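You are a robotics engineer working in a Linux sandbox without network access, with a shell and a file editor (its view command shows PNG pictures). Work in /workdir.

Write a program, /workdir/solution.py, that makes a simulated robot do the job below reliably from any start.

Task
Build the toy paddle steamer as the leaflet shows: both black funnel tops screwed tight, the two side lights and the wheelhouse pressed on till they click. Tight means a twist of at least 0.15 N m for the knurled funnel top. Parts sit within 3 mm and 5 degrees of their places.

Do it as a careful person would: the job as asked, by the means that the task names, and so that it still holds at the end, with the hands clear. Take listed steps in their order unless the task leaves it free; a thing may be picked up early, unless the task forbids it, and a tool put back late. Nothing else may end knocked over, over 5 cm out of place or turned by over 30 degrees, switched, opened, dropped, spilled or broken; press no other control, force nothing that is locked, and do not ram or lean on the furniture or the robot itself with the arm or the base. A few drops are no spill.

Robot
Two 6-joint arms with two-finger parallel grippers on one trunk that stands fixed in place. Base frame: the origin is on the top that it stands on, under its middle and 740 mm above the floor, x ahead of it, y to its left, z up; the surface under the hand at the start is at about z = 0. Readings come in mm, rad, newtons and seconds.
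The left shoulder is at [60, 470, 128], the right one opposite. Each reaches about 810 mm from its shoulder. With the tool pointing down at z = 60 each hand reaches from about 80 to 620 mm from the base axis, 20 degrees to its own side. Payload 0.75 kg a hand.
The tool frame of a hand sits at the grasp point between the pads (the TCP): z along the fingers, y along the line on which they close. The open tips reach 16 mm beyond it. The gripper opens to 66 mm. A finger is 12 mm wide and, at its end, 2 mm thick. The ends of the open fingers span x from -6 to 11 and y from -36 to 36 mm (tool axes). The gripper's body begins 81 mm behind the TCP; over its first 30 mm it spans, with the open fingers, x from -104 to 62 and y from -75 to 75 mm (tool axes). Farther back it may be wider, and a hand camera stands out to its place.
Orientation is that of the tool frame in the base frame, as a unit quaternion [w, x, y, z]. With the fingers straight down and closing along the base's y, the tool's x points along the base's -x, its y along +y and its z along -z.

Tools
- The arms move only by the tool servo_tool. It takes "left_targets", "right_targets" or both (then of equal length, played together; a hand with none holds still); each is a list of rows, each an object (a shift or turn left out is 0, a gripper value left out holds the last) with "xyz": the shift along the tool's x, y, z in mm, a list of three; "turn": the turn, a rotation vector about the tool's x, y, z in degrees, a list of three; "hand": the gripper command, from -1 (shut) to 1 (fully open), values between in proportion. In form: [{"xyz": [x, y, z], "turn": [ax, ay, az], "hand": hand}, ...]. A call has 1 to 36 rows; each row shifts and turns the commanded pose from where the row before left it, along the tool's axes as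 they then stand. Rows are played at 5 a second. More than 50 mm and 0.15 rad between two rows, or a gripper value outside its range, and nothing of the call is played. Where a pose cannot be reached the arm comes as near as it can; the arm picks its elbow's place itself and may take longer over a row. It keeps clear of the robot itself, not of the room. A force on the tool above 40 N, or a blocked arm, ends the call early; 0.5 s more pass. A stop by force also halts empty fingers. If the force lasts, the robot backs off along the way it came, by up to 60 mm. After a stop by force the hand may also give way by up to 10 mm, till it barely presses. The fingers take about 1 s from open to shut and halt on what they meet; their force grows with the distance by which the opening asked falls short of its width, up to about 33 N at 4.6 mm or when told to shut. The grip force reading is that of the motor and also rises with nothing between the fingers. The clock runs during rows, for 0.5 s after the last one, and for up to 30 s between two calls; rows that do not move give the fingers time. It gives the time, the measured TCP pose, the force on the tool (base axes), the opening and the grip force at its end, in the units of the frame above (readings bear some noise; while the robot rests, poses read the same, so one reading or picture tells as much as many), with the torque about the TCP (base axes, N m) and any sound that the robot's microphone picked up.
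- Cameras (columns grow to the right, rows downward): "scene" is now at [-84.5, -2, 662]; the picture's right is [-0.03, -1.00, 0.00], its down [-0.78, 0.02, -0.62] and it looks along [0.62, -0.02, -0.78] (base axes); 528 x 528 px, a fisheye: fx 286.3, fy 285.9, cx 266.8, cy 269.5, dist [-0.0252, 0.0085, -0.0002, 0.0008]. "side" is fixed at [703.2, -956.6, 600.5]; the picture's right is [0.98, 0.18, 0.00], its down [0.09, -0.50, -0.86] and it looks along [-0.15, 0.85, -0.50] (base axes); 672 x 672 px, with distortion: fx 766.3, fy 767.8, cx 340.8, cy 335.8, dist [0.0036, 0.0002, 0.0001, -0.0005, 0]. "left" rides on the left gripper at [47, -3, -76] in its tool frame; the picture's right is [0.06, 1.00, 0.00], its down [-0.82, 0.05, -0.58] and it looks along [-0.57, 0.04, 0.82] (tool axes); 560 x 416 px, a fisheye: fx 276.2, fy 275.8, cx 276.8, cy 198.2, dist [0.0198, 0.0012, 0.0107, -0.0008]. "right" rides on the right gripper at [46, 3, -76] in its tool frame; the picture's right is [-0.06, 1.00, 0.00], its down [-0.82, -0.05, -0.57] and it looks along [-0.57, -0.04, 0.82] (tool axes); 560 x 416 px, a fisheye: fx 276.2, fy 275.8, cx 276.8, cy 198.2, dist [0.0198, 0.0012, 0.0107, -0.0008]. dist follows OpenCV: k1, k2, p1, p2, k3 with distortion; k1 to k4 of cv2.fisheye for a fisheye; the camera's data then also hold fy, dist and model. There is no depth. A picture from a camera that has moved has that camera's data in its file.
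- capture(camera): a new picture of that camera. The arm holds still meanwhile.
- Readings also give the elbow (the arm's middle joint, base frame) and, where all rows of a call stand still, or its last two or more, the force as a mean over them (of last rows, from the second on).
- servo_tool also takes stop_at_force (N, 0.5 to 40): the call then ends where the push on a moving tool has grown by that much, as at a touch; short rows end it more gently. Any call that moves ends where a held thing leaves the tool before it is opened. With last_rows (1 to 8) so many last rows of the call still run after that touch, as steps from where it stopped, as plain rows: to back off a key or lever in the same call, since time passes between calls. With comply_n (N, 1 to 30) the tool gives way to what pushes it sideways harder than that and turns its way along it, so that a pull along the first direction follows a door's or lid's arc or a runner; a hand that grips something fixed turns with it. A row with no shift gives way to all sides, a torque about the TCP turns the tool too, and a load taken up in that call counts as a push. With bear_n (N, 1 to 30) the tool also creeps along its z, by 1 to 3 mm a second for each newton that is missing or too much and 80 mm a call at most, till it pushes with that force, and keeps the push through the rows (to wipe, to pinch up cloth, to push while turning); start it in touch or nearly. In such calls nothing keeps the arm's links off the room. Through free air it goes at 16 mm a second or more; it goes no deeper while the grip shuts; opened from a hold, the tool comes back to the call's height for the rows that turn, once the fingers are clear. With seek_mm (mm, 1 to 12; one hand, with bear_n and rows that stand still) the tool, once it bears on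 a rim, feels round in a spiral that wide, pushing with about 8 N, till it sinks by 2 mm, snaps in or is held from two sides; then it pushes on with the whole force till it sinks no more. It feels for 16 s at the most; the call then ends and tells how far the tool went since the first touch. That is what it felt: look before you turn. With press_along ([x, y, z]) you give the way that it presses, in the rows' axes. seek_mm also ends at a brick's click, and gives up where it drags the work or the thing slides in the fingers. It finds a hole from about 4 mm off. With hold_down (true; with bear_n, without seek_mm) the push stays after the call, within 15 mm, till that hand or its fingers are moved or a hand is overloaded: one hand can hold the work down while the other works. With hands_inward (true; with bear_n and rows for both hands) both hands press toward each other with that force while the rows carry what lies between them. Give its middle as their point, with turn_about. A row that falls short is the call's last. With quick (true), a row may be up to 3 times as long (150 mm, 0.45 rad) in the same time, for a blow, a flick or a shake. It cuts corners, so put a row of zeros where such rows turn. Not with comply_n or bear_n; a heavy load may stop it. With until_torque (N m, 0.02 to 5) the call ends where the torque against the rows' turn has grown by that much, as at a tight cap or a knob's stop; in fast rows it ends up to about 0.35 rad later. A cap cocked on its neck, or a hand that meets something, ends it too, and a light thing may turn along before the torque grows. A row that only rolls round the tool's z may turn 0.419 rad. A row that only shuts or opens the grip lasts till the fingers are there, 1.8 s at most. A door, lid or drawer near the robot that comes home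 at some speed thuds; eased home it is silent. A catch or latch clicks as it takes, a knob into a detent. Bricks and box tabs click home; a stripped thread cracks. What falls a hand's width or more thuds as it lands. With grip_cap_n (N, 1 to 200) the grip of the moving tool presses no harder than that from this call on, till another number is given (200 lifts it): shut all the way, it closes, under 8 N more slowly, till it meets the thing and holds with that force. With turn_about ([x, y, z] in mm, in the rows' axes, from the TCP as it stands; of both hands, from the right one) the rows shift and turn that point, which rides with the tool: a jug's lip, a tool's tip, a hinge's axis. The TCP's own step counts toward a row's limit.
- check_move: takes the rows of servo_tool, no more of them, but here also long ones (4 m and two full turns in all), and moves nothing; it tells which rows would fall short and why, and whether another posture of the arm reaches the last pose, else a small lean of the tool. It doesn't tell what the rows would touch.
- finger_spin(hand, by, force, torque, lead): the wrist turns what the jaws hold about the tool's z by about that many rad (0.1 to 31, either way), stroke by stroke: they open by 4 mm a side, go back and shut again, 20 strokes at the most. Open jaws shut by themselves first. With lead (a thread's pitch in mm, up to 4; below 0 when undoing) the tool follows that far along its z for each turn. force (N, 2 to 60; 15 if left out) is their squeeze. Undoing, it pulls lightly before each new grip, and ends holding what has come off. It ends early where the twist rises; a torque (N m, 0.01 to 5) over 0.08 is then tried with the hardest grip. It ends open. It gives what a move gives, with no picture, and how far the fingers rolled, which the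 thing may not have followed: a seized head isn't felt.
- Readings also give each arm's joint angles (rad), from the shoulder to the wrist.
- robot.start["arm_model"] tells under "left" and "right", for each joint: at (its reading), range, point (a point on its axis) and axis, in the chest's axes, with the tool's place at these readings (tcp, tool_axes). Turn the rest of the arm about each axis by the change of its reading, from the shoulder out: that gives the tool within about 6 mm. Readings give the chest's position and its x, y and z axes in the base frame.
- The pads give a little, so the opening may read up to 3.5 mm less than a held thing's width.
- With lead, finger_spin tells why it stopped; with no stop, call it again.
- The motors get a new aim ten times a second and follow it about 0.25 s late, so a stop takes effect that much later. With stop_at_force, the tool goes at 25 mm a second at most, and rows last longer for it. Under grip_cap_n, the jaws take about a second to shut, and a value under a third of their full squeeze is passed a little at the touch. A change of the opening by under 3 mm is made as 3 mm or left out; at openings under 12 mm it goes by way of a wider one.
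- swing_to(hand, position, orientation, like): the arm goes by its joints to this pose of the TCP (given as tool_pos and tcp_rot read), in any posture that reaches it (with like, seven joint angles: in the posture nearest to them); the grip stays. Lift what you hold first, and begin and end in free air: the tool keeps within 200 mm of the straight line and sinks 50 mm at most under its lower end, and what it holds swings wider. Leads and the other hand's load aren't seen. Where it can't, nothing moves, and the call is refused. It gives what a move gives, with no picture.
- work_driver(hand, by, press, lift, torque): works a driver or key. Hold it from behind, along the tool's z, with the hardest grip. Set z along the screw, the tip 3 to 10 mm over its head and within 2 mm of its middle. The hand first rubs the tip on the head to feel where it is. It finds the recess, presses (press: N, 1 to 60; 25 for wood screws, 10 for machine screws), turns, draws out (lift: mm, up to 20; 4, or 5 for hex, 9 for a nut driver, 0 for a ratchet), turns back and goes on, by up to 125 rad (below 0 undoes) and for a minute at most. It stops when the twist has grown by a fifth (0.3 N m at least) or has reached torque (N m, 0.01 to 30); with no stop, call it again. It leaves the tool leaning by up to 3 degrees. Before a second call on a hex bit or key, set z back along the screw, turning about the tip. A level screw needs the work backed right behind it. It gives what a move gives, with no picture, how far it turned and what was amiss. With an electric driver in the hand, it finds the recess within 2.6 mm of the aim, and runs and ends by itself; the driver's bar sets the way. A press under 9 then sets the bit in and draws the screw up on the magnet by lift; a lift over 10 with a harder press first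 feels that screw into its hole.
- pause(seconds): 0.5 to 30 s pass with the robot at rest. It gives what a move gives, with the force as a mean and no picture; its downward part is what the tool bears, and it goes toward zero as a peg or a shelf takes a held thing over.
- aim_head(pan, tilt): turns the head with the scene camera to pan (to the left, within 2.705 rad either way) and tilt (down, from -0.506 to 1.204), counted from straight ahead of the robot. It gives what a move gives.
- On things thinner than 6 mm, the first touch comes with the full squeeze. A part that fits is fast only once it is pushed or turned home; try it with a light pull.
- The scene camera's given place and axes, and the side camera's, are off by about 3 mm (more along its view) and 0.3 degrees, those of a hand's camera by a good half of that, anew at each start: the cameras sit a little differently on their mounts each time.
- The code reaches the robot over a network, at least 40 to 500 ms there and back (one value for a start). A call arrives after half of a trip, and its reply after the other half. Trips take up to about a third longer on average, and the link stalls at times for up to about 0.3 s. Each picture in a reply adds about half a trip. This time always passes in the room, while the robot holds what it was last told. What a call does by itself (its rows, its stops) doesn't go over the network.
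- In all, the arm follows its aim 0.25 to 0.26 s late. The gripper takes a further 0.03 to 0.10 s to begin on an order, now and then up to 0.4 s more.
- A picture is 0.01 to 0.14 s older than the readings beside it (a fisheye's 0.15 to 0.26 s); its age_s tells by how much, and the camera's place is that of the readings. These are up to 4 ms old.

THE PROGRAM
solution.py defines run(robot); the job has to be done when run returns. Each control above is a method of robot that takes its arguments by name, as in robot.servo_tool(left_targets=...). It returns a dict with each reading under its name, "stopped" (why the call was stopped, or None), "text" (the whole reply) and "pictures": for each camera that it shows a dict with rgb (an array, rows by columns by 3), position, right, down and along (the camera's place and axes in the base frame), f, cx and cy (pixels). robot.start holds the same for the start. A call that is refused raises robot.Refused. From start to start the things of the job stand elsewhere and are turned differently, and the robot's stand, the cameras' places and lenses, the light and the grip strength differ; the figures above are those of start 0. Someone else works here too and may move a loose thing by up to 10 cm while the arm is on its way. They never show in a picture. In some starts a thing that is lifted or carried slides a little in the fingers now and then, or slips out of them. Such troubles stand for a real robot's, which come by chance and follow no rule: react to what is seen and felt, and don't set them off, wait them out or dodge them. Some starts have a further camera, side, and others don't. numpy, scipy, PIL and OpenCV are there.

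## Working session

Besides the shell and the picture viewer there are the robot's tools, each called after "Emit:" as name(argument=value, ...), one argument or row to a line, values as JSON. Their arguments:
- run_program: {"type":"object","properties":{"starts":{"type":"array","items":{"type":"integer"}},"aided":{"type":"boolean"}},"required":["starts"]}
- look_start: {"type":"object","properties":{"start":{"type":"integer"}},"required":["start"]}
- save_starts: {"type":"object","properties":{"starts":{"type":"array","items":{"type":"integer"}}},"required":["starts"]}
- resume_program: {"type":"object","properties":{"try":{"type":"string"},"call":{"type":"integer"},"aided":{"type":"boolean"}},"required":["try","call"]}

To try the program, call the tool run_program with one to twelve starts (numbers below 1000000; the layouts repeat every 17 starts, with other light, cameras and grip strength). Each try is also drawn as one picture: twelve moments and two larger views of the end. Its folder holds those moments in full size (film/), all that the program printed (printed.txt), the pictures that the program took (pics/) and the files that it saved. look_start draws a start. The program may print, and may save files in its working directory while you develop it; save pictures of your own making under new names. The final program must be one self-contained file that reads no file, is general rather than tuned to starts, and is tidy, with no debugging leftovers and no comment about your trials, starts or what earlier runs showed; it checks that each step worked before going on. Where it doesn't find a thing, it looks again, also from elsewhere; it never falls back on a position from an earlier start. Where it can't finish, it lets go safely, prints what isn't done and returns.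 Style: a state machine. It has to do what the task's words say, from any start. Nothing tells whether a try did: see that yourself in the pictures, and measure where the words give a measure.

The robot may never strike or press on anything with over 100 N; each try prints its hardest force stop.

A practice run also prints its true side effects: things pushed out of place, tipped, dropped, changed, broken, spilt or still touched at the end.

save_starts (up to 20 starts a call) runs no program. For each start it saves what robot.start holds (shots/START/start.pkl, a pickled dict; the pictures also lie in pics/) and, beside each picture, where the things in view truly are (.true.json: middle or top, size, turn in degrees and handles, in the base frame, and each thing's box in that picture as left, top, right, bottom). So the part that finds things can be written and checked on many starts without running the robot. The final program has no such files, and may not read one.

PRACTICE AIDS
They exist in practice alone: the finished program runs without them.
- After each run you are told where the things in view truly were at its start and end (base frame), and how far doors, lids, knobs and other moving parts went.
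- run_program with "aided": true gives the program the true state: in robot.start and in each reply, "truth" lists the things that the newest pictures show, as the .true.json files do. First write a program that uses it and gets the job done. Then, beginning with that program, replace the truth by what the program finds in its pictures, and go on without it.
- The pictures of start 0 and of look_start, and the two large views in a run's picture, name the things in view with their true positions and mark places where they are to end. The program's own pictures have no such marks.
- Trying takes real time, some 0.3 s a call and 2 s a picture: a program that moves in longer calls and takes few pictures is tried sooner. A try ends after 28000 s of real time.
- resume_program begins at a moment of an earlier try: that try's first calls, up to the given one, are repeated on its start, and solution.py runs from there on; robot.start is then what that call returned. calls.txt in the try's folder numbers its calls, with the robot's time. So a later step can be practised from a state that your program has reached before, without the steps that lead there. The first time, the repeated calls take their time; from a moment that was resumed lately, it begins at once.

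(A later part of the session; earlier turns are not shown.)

Emit:
run_program(
  starts=[53,70,72,59,81,51,52,48,49,67,71,57],
)

```text
start 53: the program ran to its end; ended at 1737 s after 980 calls; force stops 0; side effects: none; picture: runs/032_start53/film.png
truly, at the start (base frame, mm): steamer hull middle [510.0, -86.0, 68.0], turned -8.0 degrees; toy boiler middle [542.0, -380.0, 25.0], turned 94.0 degrees; paddle wheel middle [637.0, -375.0, 27.0], turned 94.0 degrees; steamer deck middle [449.0, -501.0, 27.0], turned 96.0 degrees; steamer cabin middle [647.0, -506.0, 21.0], turned 94.0 degrees; cabin roof middle [552.0, -503.0, 21.0], turned 94.0 degrees; steamer funnel middle [353.0, 83.0, 20.0], turned 141.0 degrees; steamer funnel middle [437.0, 190.0, 24.0], turned 77.0 degrees; life ring middle [521.0, 251.0, 9.0], turned 163.0 degrees; flag mast middle [458.0, 257.0, 54.0], turned 90.0 degrees; toy captain middle [601.0, 190.0, 23.0], turned -131.0 degrees; toy sailor middle [581.0, 257.0, 23.0], turned 90.0 degrees; knurled funnel top middle [464.0, 118.0, 12.0], turned -141.0 degrees; knurled funnel top middle [657.0, 80.0, 8.0], turned -56.0 degrees; red side light middle [567.0, 125.0, 12.0], turned -172.0 degrees; green side light middle [533.0, 126.0, 12.0], turned 169.0 degrees
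truly, at the end (base frame, mm): steamer hull middle [254.0, 248.0, 68.0], turned 59.0 degrees; toy boiler middle [247.0, 235.0, 41.0], turned 127.0 degrees; paddle wheel middle [183.0, 123.0, 29.0], turned 59.0 degrees; steamer deck middle [265.0, 267.0, 48.0], turned 59.0 degrees; steamer cabin middle [257.0, 253.0, 59.0], turned 59.0 degrees; cabin roof middle [257.0, 254.0, 85.0], turned 59.0 degrees; steamer funnel middle [260.0, 259.0, 104.0], turned 135.0 degrees; steamer funnel middle [232.0, 211.0, 104.0], turned 97.0 degrees; life ring middle [318.0, 354.0, 47.0], turned -130.0 degrees; flag mast middle [317.0, 354.0, 92.0], turned 61.0 degrees; toy captain middle [301.0, 328.0, 61.0], turned 127.0 degrees; toy sailor middle [210.0, 175.0, 61.0], turned 176.0 degrees; knurled funnel top middle [232.0, 211.0, 131.0], turned -134.0 degrees; knurled funnel top middle [261.0, 259.0, 131.0], turned 123.0 degrees; red side light middle [241.0, 304.0, 46.0], turned -2.0 degrees; green side light middle [310.0, 263.0, 46.0], turned 145.0 degrees
t 1737 calls 980 pics 159 real 4577 left 0

start 70: the program ran to its end; ended at 1404 s after 700 calls; force stops 0; side effects: none; picture: runs/032_start70/film.png
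truly, at the start (base frame, mm): steamer hull middle [510.0, -86.0, 68.0], turned -8.0 degrees; toy boiler middle [542.0, -380.0, 25.0], turned 94.0 degrees; paddle wheel middle [637.0, -375.0, 27.0], turned 94.0 degrees; steamer deck middle [449.0, -501.0, 27.0], turned 96.0 degrees; steamer cabin middle [647.0, -506.0, 21.0], turned 94.0 degrees; cabin roof middle [552.0, -503.0, 21.0], turned 94.0 degrees; steamer funnel middle [353.0, 83.0, 20.0], turned 141.0 degrees; steamer funnel middle [437.0, 190.0, 24.0], turned 77.0 degrees; life ring middle [521.0, 251.0, 9.0], turned 163.0 degrees; flag mast middle [458.0, 257.0, 54.0], turned 90.0 degrees; toy captain middle [601.0, 190.0, 23.0], turned -131.0 degrees; toy sailor middle [581.0, 257.0, 23.0], turned 90.0 degrees; knurled funnel top middle [464.0, 118.0, 12.0], turned -141.0 degrees; knurled funnel top middle [657.0, 80.0, 8.0], turned -56.0 degrees; red side light middle [567.0, 125.0, 12.0], turned -172.0 degrees; green side light middle [533.0, 126.0, 12.0], turned 169.0 degrees
truly, at the end (base frame, mm): steamer hull middle [384.0, -92.0, 68.0], turned 78.0 degrees; toy boiler middle [381.0, -108.0, 41.0], turned 144.0 degrees; paddle wheel middle [356.0, -233.0, 29.0], turned 79.0 degrees; steamer deck middle [389.0, -70.0, 48.0], turned 78.0 degrees; steamer cabin middle [385.0, -86.0, 59.0], turned 78.0 degrees; cabin roof middle [343.0, -74.0, 73.0], turned 35.0 degrees; steamer funnel middle [353.0, 83.0, 20.0], turned 141.0 degrees; steamer funnel middle [438.0, 188.0, 24.0], turned 77.0 degrees; life ring middle [521.0, 249.0, 9.0], turned 163.0 degrees; flag mast middle [458.0, 255.0, 54.0], turned 90.0 degrees; toy captain middle [601.0, 188.0, 23.0], turned -131.0 degrees; toy sailor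 middle [581.0, 255.0, 23.0], turned 90.0 degrees; knurled funnel top middle [465.0, 116.0, 12.0], turned -141.0 degrees; knurled funnel top middle [657.0, 79.0, 8.0], turned -56.0 degrees; red side light middle [353.0, -43.0, 46.0], turned 63.0 degrees; green side light middle [432.0, -59.0, 46.0], turned 5.0 degrees
setback 397 insert roof stopped in row 8 (right hand): the held thing left the tool; the comma
Not done: roof, aft funnel, fore funnel, aft top, fore top, wheelhouse, sailor, captain, life ring, mast
t 1403 calls 700 pics 160 real 2814 left 10

start 72: the program ran to its end; ended at 1334 s after 834 calls; force stops 0; side effects: none; picture: runs/032_start72/film.png
truly, at the start (base frame, mm): steamer hull middle [530.0, -45.0, 68.0], turned -43.0 degrees; toy boiler middle [537.0, -270.0, 25.0], turned 90.0 degrees; paddle wheel middle [632.0, -272.0, 27.0], turned 90.0 degrees; steamer deck middle [373.0, -397.0, 23.0], turned 100.0 degrees; steamer cabin middle [632.0, -404.0, 21.0], turned 90.0 degrees; cabin roof middle [537.0, -393.0, 21.0], turned 90.0 degrees; steamer funnel middle [355.0, 210.0, 20.0], turned 153.0 degrees; steamer funnel middle [458.0, 223.0, 24.0], turned -18.0 degrees; life ring middle [642.0, 357.0, 9.0], turned 90.0 degrees; flag mast middle [458.0, 357.0, 54.0], turned 90.0 degrees; toy captain middle [571.0, 286.0, 23.0], turned -130.0 degrees; toy sailor middle [580.0, 178.0, 19.0], turned 154.0 degrees; knurled funnel top middle [508.0, 248.0, 12.0], turned 57.0 degrees; knurled funnel top middle [620.0, 310.0, 12.0], turned 171.0 degrees; red side light middle [504.0, 185.0, 8.0], turned -171.0 degrees; green side light middle [612.0, 271.0, 12.0], turned -95.0 degrees
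truly, at the end (base frame, mm): steamer hull middle [305.0, 383.0, 68.0], turned 29.0 degrees; toy boiler middle [291.0, 375.0, 41.0], turned 75.0 degrees; paddle wheel middle [180.0, 314.0, 29.0], turned 28.0 degrees; steamer deck middle [325.0, 394.0, 48.0], turned 28.0 degrees; steamer cabin middle [310.0, 386.0, 59.0], turned 28.0 degrees; cabin roof middle [310.0, 386.0, 85.0], turned 29.0 degrees; steamer funnel middle [316.0, 390.0, 104.0], turned 161.0 degrees; steamer funnel middle [267.0, 362.0, 104.0], turned 31.0 degrees; life ring middle [414.0, 442.0, 47.0], turned 124.0 degrees; flag mast middle [414.0, 442.0, 92.0], turned 28.0 degrees; toy captain middle [387.0, 427.0, 61.0], turned -169.0 degrees; toy sailor middle [232.0, 343.0, 61.0], turned -116.0 degrees; knurled funnel top middle [316.0, 389.0, 131.0], turned 53.0 degrees; knurled funnel top middle [267.0, 362.0, 131.0], turned 96.0 degrees; red side light middle [323.0, 438.0, 46.0], turned 62.0 degrees; green side light middle [361.0, 368.0, 46.0], turned 96.0 degrees
setback 156 take red light the hand has landed on something
t 1334 calls 834 pics 133 real 3625 left 0

start 59: the program ran to its end; ended at 1394 s after 880 calls; force stops 0; side effects: none; picture: runs/032_start59/film.png
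truly, at the start (base frame, mm): steamer hull middle [509.0, 52.0, 68.0], turned 30.0 degrees; toy boiler middle [549.0, -220.0, 25.0], turned 85.0 degrees; paddle wheel middle [644.0, -231.0, 27.0], turned 85.0 degrees; steamer deck middle [379.0, -287.0, 26.0], turned 17.0 degrees; steamer cabin middle [631.0, -363.0, 21.0], turned 85.0 degrees; cabin roof middle [538.0, -343.0, 21.0], turned 85.0 degrees; steamer funnel middle [445.0, 316.0, 24.0], turned -95.0 degrees; steamer funnel middle [409.0, 212.0, 20.0], turned 30.0 degrees; life ring middle [622.0, 379.0, 9.0], turned -92.0 degrees; flag mast middle [458.0, 407.0, 54.0], turned 90.0 degrees; toy captain middle [603.0, 331.0, 23.0], turned -169.0 degrees; toy sailor middle [581.0, 407.0, 23.0], turned 90.0 degrees; knurled funnel top middle [544.0, 264.0, 12.0], turned 143.0 degrees; knurled funnel top middle [509.0, 330.0, 12.0], turned -120.0 degrees; red side light middle [666.0, 323.0, 12.0], turned 174.0 degrees; green side light middle [557.0, 353.0, 12.0], turned 96.0 degrees
truly, at the end (base frame, mm): steamer hull middle [368.0, 348.0, 68.0], turned -91.0 degrees; toy boiler middle [368.0, 363.0, 41.0], turned 50.0 degrees; paddle wheel middle [371.0, 492.0, 29.0], turned -92.0 degrees; steamer deck middle [367.0, 325.0, 48.0], turned -92.0 degrees; steamer cabin middle [368.0, 343.0, 59.0], turned -92.0 degrees; cabin roof middle [368.0, 342.0, 85.0], turned -92.0 degrees; steamer funnel middle [369.0, 391.0, 104.0], turned -94.0 degrees; steamer funnel middle [367.0, 335.0, 104.0], turned 40.0 degrees; life ring middle [364.0, 223.0, 47.0], turned -165.0 degrees; flag mast middle [364.0, 224.0, 92.0], turned -93.0 degrees; toy captain middle [364.0, 255.0, 61.0], turned -148.0 degrees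; toy sailor middle [370.0, 432.0, 61.0], turned -5.0 degrees; knurled funnel top middle [369.0, 391.0, 131.0], turned -161.0 degrees; knurled funnel top middle [368.0, 335.0, 131.0], turned -126.0 degrees; red side light middle [407.0, 305.0, 46.0], turned 53.0 degrees; green side light middle [327.0, 307.0, 46.0], turned -62.0 degrees
t 1394 calls 880 pics 138 real 3939 left 0

start 81: the program ran to its end; ended at 1376 s after 909 calls; force stops 1, the hardest at 40 N; side effects: none; picture: runs/032_start81/film.png
truly, at the start (base frame, mm): steamer hull middle [469.0, -45.0, 68.0], turned -99.0 degrees; toy boiler middle [546.0, -318.0, 25.0], turned 86.0 degrees; paddle wheel middle [640.0, -326.0, 27.0], turned 86.0 degrees; steamer deck middle [448.0, -399.0, 26.0], turned 86.0 degrees; steamer cabin middle [632.0, -458.0, 21.0], turned 86.0 degrees; cabin roof middle [538.0, -440.0, 21.0], turned 86.0 degrees; steamer funnel middle [453.0, 163.0, 24.0], turned 88.0 degrees; steamer funnel middle [458.0, 245.0, 24.0], turned 90.0 degrees; life ring middle [659.0, 249.0, 9.0], turned -59.0 degrees; flag mast middle [458.0, 307.0, 54.0], turned 90.0 degrees; toy captain middle [586.0, 125.0, 19.0], turned 64.0 degrees; toy sailor middle [620.0, 312.0, 23.0], turned 12.0 degrees; knurled funnel top middle [502.0, 165.0, 12.0], turned 106.0 degrees; knurled funnel top middle [519.0, 245.0, 12.0], turned 90.0 degrees; red side light middle [593.0, 176.0, 12.0], turned -109.0 degrees; green side light middle [588.0, 238.0, 12.0], turned 132.0 degrees
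truly, at the end (base frame, mm): steamer hull middle [310.0, 349.0, 68.0], turned 28.0 degrees; toy boiler middle [297.0, 341.0, 41.0], turned 161.0 degrees; paddle wheel middle [183.0, 281.0, 29.0], turned 28.0 degrees; steamer deck middle [330.0, 360.0, 48.0], turned 28.0 degrees; steamer cabin middle [316.0, 352.0, 59.0], turned 30.0 degrees; cabin roof middle [315.0, 350.0, 85.0], turned 28.0 degrees; steamer funnel middle [273.0, 329.0, 104.0], turned 99.0 degrees; steamer funnel middle [322.0, 355.0, 104.0], turned 121.0 degrees; life ring middle [419.0, 408.0, 47.0], turned -171.0 degrees; flag mast middle [419.0, 408.0, 92.0], turned 29.0 degrees; toy captain middle [392.0, 394.0, 61.0], turned -10.0 degrees; toy sailor middle [237.0, 309.0, 61.0], turned 60.0 degrees; knurled funnel top middle [322.0, 355.0, 132.0], turned 168.0 degrees; knurled funnel top middle [272.0, 328.0, 132.0], turned 66.0 degrees; red side light middle [328.0, 404.0, 46.0], turned -32.0 degrees; green side light middle [366.0, 333.0, 46.0], turned -44.0 degrees
setback 419 tow aft funnel stopped in row 4 (left hand): the force on the tool passed its limit a
setback 425 tow aft funnel the thing is not where it was
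t 1376 calls 909 pics 136 real 3989 left 0

start 51: the program ran to its end; ended at 1314 s after 886 calls; force stops 0; side effects: none; picture: runs/032_start51/film.png
truly, at the start (base frame, mm): steamer hull middle [524.0, -23.0, 68.0], turned 143.0 degrees; toy boiler middle [532.0, -278.0, 25.0], turned 90.0 degrees; paddle wheel middle [627.0, -280.0, 27.0], turned 90.0 degrees; steamer deck middle [432.0, -399.0, 27.0], turned 85.0 degrees; steamer cabin middle [626.0, -412.0, 21.0], turned 90.0 degrees; cabin roof middle [531.0, -401.0, 21.0], turned 90.0 degrees; steamer funnel middle [458.0, 233.0, 24.0], turned 90.0 degrees; steamer funnel middle [389.0, 209.0, 20.0], turned 140.0 degrees; life ring middle [576.0, 241.0, 9.0], turned 177.0 degrees; flag mast middle [458.0, 357.0, 54.0], turned 90.0 degrees; toy captain middle [486.0, 177.0, 19.0], turned -132.0 degrees; toy sailor middle [524.0, 225.0, 23.0], turned -68.0 degrees; knurled funnel top middle [631.0, 244.0, 12.0], turned 57.0 degrees; knurled funnel top middle [534.0, 306.0, 12.0], turned -166.0 degrees; red side light middle [615.0, 361.0, 12.0], turned 22.0 degrees; green side light middle [581.0, 357.0, 12.0], turned 153.0 degrees
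truly, at the end (base frame, mm): steamer hull middle [284.0, 362.0, 68.0], turned 27.0 degrees; toy boiler middle [270.0, 354.0, 41.0], turned -41.0 degrees; paddle wheel middle [156.0, 296.0, 29.0], turned 27.0 degrees; steamer deck middle [304.0, 372.0, 48.0], turned 27.0 degrees; steamer cabin middle [289.0, 365.0, 59.0], turned 27.0 degrees; cabin roof middle [289.0, 364.0, 85.0], turned 27.0 degrees; steamer funnel middle [295.0, 367.0, 104.0], turned 99.0 degrees; steamer funnel middle [245.0, 342.0, 104.0], turned 147.0 degrees; life ring middle [394.0, 417.0, 47.0], turned -144.0 degrees; flag mast middle [395.0, 418.0, 92.0], turned 27.0 degrees; toy captain middle [367.0, 404.0, 61.0], turned 7.0 degrees; toy sailor middle [209.0, 323.0, 61.0], turned -127.0 degrees; knurled funnel top middle [295.0, 368.0, 131.0], turned -92.0 degrees; knurled funnel top middle [245.0, 342.0, 132.0], turned -165.0 degrees; red side light middle [303.0, 416.0, 46.0], turned -46.0 degrees; green side light middle [339.0, 345.0, 46.0], turned 40.0 degrees
setback 128 take green light the thing is not where it was
t 1314 calls 886 pics 148 real 3594 left 0

start 52: the program ran to its end; ended at 1543 s after 923 calls; force stops 0; side effects: none; picture: runs/032_start52/film.png
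truly, at the start (base frame, mm): steamer hull middle [524.0, -70.0, 68.0], turned -157.0 degrees; toy boiler middle [537.0, -270.0, 25.0], turned 90.0 degrees; paddle wheel middle [632.0, -272.0, 27.0], turned 90.0 degrees; steamer deck middle [363.0, -365.0, 24.0], turned -62.0 degrees; steamer cabin middle [632.0, -393.0, 21.0], turned -76.0 degrees; cabin roof middle [537.0, -393.0, 21.0], turned 90.0 degrees; steamer funnel middle [457.0, 287.0, 24.0], turned -179.0 degrees; steamer funnel middle [374.0, 185.0, 20.0], turned -7.0 degrees; life ring middle [602.0, 356.0, 9.0], turned -40.0 degrees; flag mast middle [458.0, 357.0, 54.0], turned 90.0 degrees; toy captain middle [593.0, 255.0, 23.0], turned 121.0 degrees; toy sailor middle [562.0, 295.0, 23.0], turned 134.0 degrees; knurled funnel top middle [435.0, 156.0, 8.0], turned 50.0 degrees; knurled funnel top middle [657.0, 246.0, 12.0], turned 103.0 degrees; red side light middle [590.0, 180.0, 8.0], turned 100.0 degrees; green side light middle [481.0, 233.0, 12.0], turned 135.0 degrees
truly, at the end (base frame, mm): steamer hull middle [285.0, 366.0, 68.0], turned 24.0 degrees; toy boiler middle [271.0, 359.0, 41.0], turned -21.0 degrees; paddle wheel middle [153.0, 308.0, 29.0], turned 23.0 degrees; steamer deck middle [306.0, 374.0, 48.0], turned 23.0 degrees; steamer cabin middle [290.0, 367.0, 59.0], turned 23.0 degrees; cabin roof middle [291.0, 368.0, 85.0], turned 24.0 degrees; steamer funnel middle [246.0, 349.0, 104.0], turned -152.0 degrees; steamer funnel middle [297.0, 371.0, 104.0], turned 5.0 degrees; life ring middle [399.0, 415.0, 47.0], turned 3.0 degrees; flag mast middle [398.0, 415.0, 92.0], turned 26.0 degrees; toy captain middle [370.0, 402.0, 61.0], turned 59.0 degrees; toy sailor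 middle [208.0, 332.0, 61.0], turned 174.0 degrees; knurled funnel top middle [245.0, 348.0, 131.0], turned 53.0 degrees; knurled funnel top middle [296.0, 371.0, 131.0], turned -105.0 degrees; red side light middle [307.0, 419.0, 46.0], turned -8.0 degrees; green side light middle [339.0, 346.0, 46.0], turned 166.0 degrees
setback 227 take red light the thing is not where it was
t 1543 calls 923 pics 157 real 4006 left 0

start 48: the program ran to its end; ended at 1268 s after 832 calls; force stops 0; side effects: none; picture: runs/032_start48/film.png
truly, at the start (base frame, mm): steamer hull middle [503.0, -79.0, 68.0], turned -145.0 degrees; toy boiler middle [537.0, -270.0, 25.0], turned 90.0 degrees; paddle wheel middle [632.0, -272.0, 27.0], turned 90.0 degrees; steamer deck middle [360.0, -345.0, 25.0], turned 171.0 degrees; steamer cabin middle [632.0, -404.0, 21.0], turned 90.0 degrees; cabin roof middle [537.0, -393.0, 21.0], turned 90.0 degrees; steamer funnel middle [432.0, 167.0, 20.0], turned 156.0 degrees; steamer funnel middle [373.0, 207.0, 20.0], turned 176.0 degrees; life ring middle [589.0, 307.0, 9.0], turned -96.0 degrees; flag mast middle [458.0, 357.0, 54.0], turned 90.0 degrees; toy captain middle [598.0, 242.0, 23.0], turned -150.0 degrees; toy sailor middle [505.0, 230.0, 23.0], turned -115.0 degrees; knurled funnel top middle [535.0, 177.0, 8.0], turned 3.0 degrees; knurled funnel top middle [489.0, 290.0, 12.0], turned 157.0 degrees; red side light middle [661.0, 217.0, 12.0], turned 6.0 degrees; green side light middle [661.0, 295.0, 12.0], turned 132.0 degrees
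truly, at the end (base frame, mm): steamer hull middle [351.0, 113.0, 68.0], turned 116.0 degrees; toy boiler middle [359.0, 100.0, 41.0], turned 73.0 degrees; paddle wheel middle [417.0, -15.0, 29.0], turned 116.0 degrees; steamer deck middle [341.0, 134.0, 48.0], turned 116.0 degrees; steamer cabin middle [348.0, 119.0, 59.0], turned 117.0 degrees; cabin roof middle [349.0, 118.0, 85.0], turned 115.0 degrees; steamer funnel middle [346.0, 124.0, 104.0], turned 154.0 degrees; steamer funnel middle [371.0, 74.0, 104.0], turned 84.0 degrees; life ring middle [296.0, 224.0, 47.0], turned -125.0 degrees; flag mast middle [296.0, 225.0, 92.0], turned 117.0 degrees; toy captain middle [310.0, 196.0, 61.0], turned 167.0 degrees; toy sailor middle [389.0, 38.0, 61.0], turned -134.0 degrees; knurled funnel top middle [371.0, 74.0, 131.0], turned 39.0 degrees; knurled funnel top middle [346.0, 125.0, 131.0], turned 121.0 degrees; red side light middle [297.0, 133.0, 46.0], turned 35.0 degrees; green side light middle [369.0, 168.0, 46.0], turned -69.0 degrees
setback 336 insert roof stopped in row 6 (right hand): the held thing left the tool; the comma
t 1268 calls 832 pics 135 real 3219 left 0

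start 49: the program ran to its end; ended at 1199 s after 801 calls; force stops 0; side effects: none; picture: runs/032_start49/film.png
truly, at the start (base frame, mm): steamer hull middle [499.0, 14.0, 68.0], turned -132.0 degrees; toy boiler middle [543.0, -215.0, 25.0], turned 88.0 degrees; paddle wheel middle [638.0, -221.0, 27.0], turned 88.0 degrees; steamer deck middle [408.0, -323.0, 28.0], turned -66.0 degrees; steamer cabin middle [634.0, -352.0, 21.0], turned 88.0 degrees; cabin roof middle [539.0, -338.0, 21.0], turned 88.0 degrees; steamer funnel middle [403.0, 259.0, 20.0], turned -133.0 degrees; steamer funnel middle [458.0, 345.0, 24.0], turned 90.0 degrees; life ring middle [592.0, 394.0, 9.0], turned 83.0 degrees; flag mast middle [458.0, 407.0, 54.0], turned 90.0 degrees; toy captain middle [517.0, 230.0, 19.0], turned -79.0 degrees; toy sailor middle [608.0, 337.0, 23.0], turned 21.0 degrees; knurled funnel top middle [523.0, 294.0, 12.0], turned 0.0 degrees; knurled funnel top middle [519.0, 345.0, 12.0], turned 90.0 degrees; red side light middle [570.0, 259.0, 12.0], turned -176.0 degrees; green side light middle [653.0, 312.0, 12.0], turned -105.0 degrees
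truly, at the end (base frame, mm): steamer hull middle [378.0, 130.0, 68.0], turned 114.0 degrees; toy boiler middle [385.0, 116.0, 41.0], turned 164.0 degrees; paddle wheel middle [434.0, -1.0, 29.0], turned 114.0 degrees; steamer deck middle [369.0, 152.0, 48.0], turned 114.0 degrees; steamer cabin middle [376.0, 136.0, 59.0], turned 114.0 degrees; cabin roof middle [376.0, 136.0, 85.0], turned 115.0 degrees; steamer funnel middle [373.0, 142.0, 104.0], turned -164.0 degrees; steamer funnel middle [396.0, 91.0, 104.0], turned 103.0 degrees; life ring middle [328.0, 244.0, 47.0], turned 50.0 degrees; flag mast middle [328.0, 244.0, 92.0], turned 114.0 degrees; toy captain middle [341.0, 215.0, 61.0], turned -61.0 degrees; toy sailor middle [413.0, 54.0, 61.0], turned 62.0 degrees; knurled funnel top middle [396.0, 91.0, 131.0], turned -28.0 degrees; knurled funnel top middle [373.0, 142.0, 131.0], turned 48.0 degrees; red side light middle [324.0, 152.0, 46.0], turned -76.0 degrees; green side light middle [397.0, 185.0, 46.0], turned -20.0 degrees
t 1199 calls 801 pics 139 real 3239 left 0

start 67: the program ran to its end; ended at 1008 s after 554 calls; force stops 0; side effects: none; picture: runs/032_start67/film.png
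truly, at the start (base frame, mm): steamer hull middle [562.0, -90.0, 68.0], turned -31.0 degrees; toy boiler middle [551.0, -374.0, 25.0], turned 84.0 degrees; paddle wheel middle [645.0, -385.0, 27.0], turned 84.0 degrees; steamer deck middle [401.0, -353.0, 26.0], turned 93.0 degrees; steamer cabin middle [632.0, -517.0, 21.0], turned 84.0 degrees; cabin roof middle [539.0, -496.0, 21.0], turned 84.0 degrees; steamer funnel middle [458.0, 133.0, 24.0], turned 90.0 degrees; steamer funnel middle [389.0, 118.0, 20.0], turned -147.0 degrees; life ring middle [642.0, 257.0, 9.0], turned 90.0 degrees; flag mast middle [458.0, 257.0, 54.0], turned 90.0 degrees; toy captain middle [494.0, 71.0, 19.0], turned 83.0 degrees; toy sailor middle [583.0, 114.0, 23.0], turned -97.0 degrees; knurled funnel top middle [530.0, 144.0, 12.0], turned 42.0 degrees; knurled funnel top middle [468.0, 191.0, 12.0], turned 165.0 degrees; red side light middle [637.0, 112.0, 12.0], turned 100.0 degrees; green side light middle [614.0, 193.0, 12.0], turned 70.0 degrees
truly, at the end (base frame, mm): steamer hull middle [524.0, -193.0, 68.0], turned -32.0 degrees; toy boiler middle [486.0, -282.0, 21.0], turned 148.0 degrees; paddle wheel middle [645.0, -385.0, 27.0], turned 84.0 degrees; steamer deck middle [401.0, -353.0, 26.0], turned 93.0 degrees; steamer cabin middle [632.0, -517.0, 21.0], turned 84.0 degrees; cabin roof middle [539.0, -496.0, 21.0], turned 84.0 degrees; steamer funnel middle [458.0, 133.0, 24.0], turned 90.0 degrees; steamer funnel middle [389.0, 118.0, 20.0], turned -147.0 degrees; life ring middle [642.0, 257.0, 9.0], turned 90.0 degrees; flag mast middle [458.0, 257.0, 54.0], turned 90.0 degrees; toy captain middle [494.0, 71.0, 19.0], turned 83.0 degrees; toy sailor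 middle [583.0, 114.0, 23.0], turned -97.0 degrees; knurled funnel top middle [530.0, 144.0, 12.0], turned 42.0 degrees; knurled funnel top middle [468.0, 191.0, 12.0], turned 165.0 degrees; red side light middle [637.0, 112.0, 12.0], turned 100.0 degrees; green side light middle [614.0, 193.0, 12.0], turned 70.0 degrees
setback 218 take boiler the thing is not where it was
setback 314 take boiler the thing is not where it was
setback 463 set_down boiler the hand has landed on something
setback 475 set_down boiler the hand has landed on something
setback 487 set_down boiler the hand has landed on something
setback 499 set_down boiler the hand has landed on something
setback 507 set_down boiler the hand has landed on something
setback 519 set_down boiler the hand has landed on something
setback 531 set_down boiler the hand has landed on something
setback 540 set_down boiler the hand has landed on something
Not done: boiler, paddle wheel, green light, red light, deck, cabin, roof, aft funnel, fore funnel, aft top, fore top, wheelhouse, sailor, captain, life ring, mast
t 1008 calls 554 pics 140 real 2133 left 16

start 71: the program ran to its end; ended at 1122 s after 808 calls; force stops 0; side effects: none; picture: runs/032_start71/film.png
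truly, at the start (base frame, mm): steamer hull middle [528.0, -37.0, 68.0], turned -169.0 degrees; toy boiler middle [547.0, -259.0, 25.0], turned 88.0 degrees; paddle wheel middle [642.0, -265.0, 27.0], turned 88.0 degrees; steamer deck middle [368.0, -374.0, 24.0], turned -129.0 degrees; steamer cabin middle [637.0, -396.0, 21.0], turned 88.0 degrees; cabin roof middle [552.0, -438.0, 22.0], turned 100.0 degrees; steamer funnel middle [441.0, 250.0, 24.0], turned 58.0 degrees; steamer funnel middle [342.0, 197.0, 20.0], turned 151.0 degrees; life ring middle [642.0, 357.0, 9.0], turned 90.0 degrees; flag mast middle [458.0, 357.0, 54.0], turned 90.0 degrees; toy captain middle [566.0, 219.0, 23.0], turned -103.0 degrees; toy sailor middle [533.0, 362.0, 23.0], turned -101.0 degrees; knurled funnel top middle [498.0, 215.0, 12.0], turned 131.0 degrees; knurled funnel top middle [519.0, 295.0, 12.0], turned 90.0 degrees; red side light middle [642.0, 233.0, 16.0], turned 90.0 degrees; green side light middle [592.0, 175.0, 8.0], turned -138.0 degrees
truly, at the end (base frame, mm): steamer hull middle [300.0, 370.0, 68.0], turned 34.0 degrees; toy boiler middle [287.0, 360.0, 41.0], turned -13.0 degrees; paddle wheel middle [181.0, 288.0, 29.0], turned 34.0 degrees; steamer deck middle [319.0, 382.0, 48.0], turned 34.0 degrees; steamer cabin middle [305.0, 373.0, 59.0], turned 34.0 degrees; cabin roof middle [304.0, 373.0, 85.0], turned 34.0 degrees; steamer funnel middle [264.0, 346.0, 104.0], turned 35.0 degrees; steamer funnel middle [311.0, 377.0, 104.0], turned 149.0 degrees; life ring middle [403.0, 439.0, 47.0], turned 123.0 degrees; flag mast middle [404.0, 439.0, 92.0], turned 35.0 degrees; toy captain middle [377.0, 421.0, 61.0], turned -144.0 degrees;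 toy sailor middle [231.0, 322.0, 61.0], turned -41.0 degrees; knurled funnel top middle [310.0, 377.0, 131.0], turned 172.0 degrees; knurled funnel top middle [264.0, 345.0, 131.0], turned 76.0 degrees; red side light middle [312.0, 426.0, 46.0], turned -1.0 degrees; green side light middle [357.0, 360.0, 46.0], turned -82.0 degrees
setback 417 take fore funnel the thing is not where it was
t 1122 calls 808 pics 134 real 3094 left 0

start 57: the program ran to its end; ended at 1123 s after 828 calls; force stops 0; side effects: none; picture: runs/032_start57/film.png
truly, at the start (base frame, mm): steamer hull middle [492.0, -16.0, 68.0], turned 11.0 degrees; toy boiler middle [552.0, -280.0, 25.0], turned 86.0 degrees; paddle wheel middle [647.0, -288.0, 27.0], turned 86.0 degrees; steamer deck middle [444.0, -343.0, 27.0], turned -99.0 degrees; steamer cabin middle [638.0, -420.0, 21.0], turned 86.0 degrees; cabin roof middle [544.0, -403.0, 21.0], turned 86.0 degrees; steamer funnel middle [370.0, 184.0, 20.0], turned -175.0 degrees; steamer funnel middle [379.0, 254.0, 20.0], turned -125.0 degrees; life ring middle [595.0, 309.0, 9.0], turned -180.0 degrees; flag mast middle [458.0, 357.0, 54.0], turned 90.0 degrees; toy captain middle [500.0, 364.0, 23.0], turned -122.0 degrees; toy sailor middle [590.0, 210.0, 23.0], turned -167.0 degrees; knurled funnel top middle [519.0, 233.0, 12.0], turned 90.0 degrees; knurled funnel top middle [546.0, 174.0, 8.0], turned 29.0 degrees; red side light middle [587.0, 258.0, 12.0], turned -3.0 degrees; green side light middle [665.0, 236.0, 12.0], turned 86.0 degrees
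truly, at the end (base frame, mm): steamer hull middle [297.0, 341.0, 68.0], turned 46.0 degrees; toy boiler middle [288.0, 330.0, 41.0], turned 88.0 degrees; paddle wheel middle [199.0, 237.0, 29.0], turned 46.0 degrees; steamer deck middle [314.0, 358.0, 48.0], turned 47.0 degrees; steamer cabin middle [302.0, 346.0, 59.0], turned 45.0 degrees; cabin roof middle [301.0, 346.0, 85.0], turned 47.0 degrees; steamer funnel middle [307.0, 351.0, 104.0], turned -155.0 degrees; steamer funnel middle [268.0, 310.0, 104.0], turned -133.0 degrees; life ring middle [383.0, 432.0, 47.0], turned -145.0 degrees; flag mast middle [383.0, 432.0, 92.0], turned 48.0 degrees; toy captain middle [362.0, 410.0, 61.0], turned -59.0 degrees; toy sailor middle [241.0, 280.0, 61.0], turned -45.0 degrees; knurled funnel top middle [268.0, 310.0, 131.0], turned 73.0 degrees; knurled funnel top middle [306.0, 351.0, 131.0], turned 86.0 degrees; red side light middle [297.0, 399.0, 46.0], turned -130.0 degrees; green side light middle [355.0, 344.0, 46.0], turned 168.0 degrees
setback 58 take boiler the thing is not where it was
t 1123 calls 828 pics 136 real 3137 left 0
```

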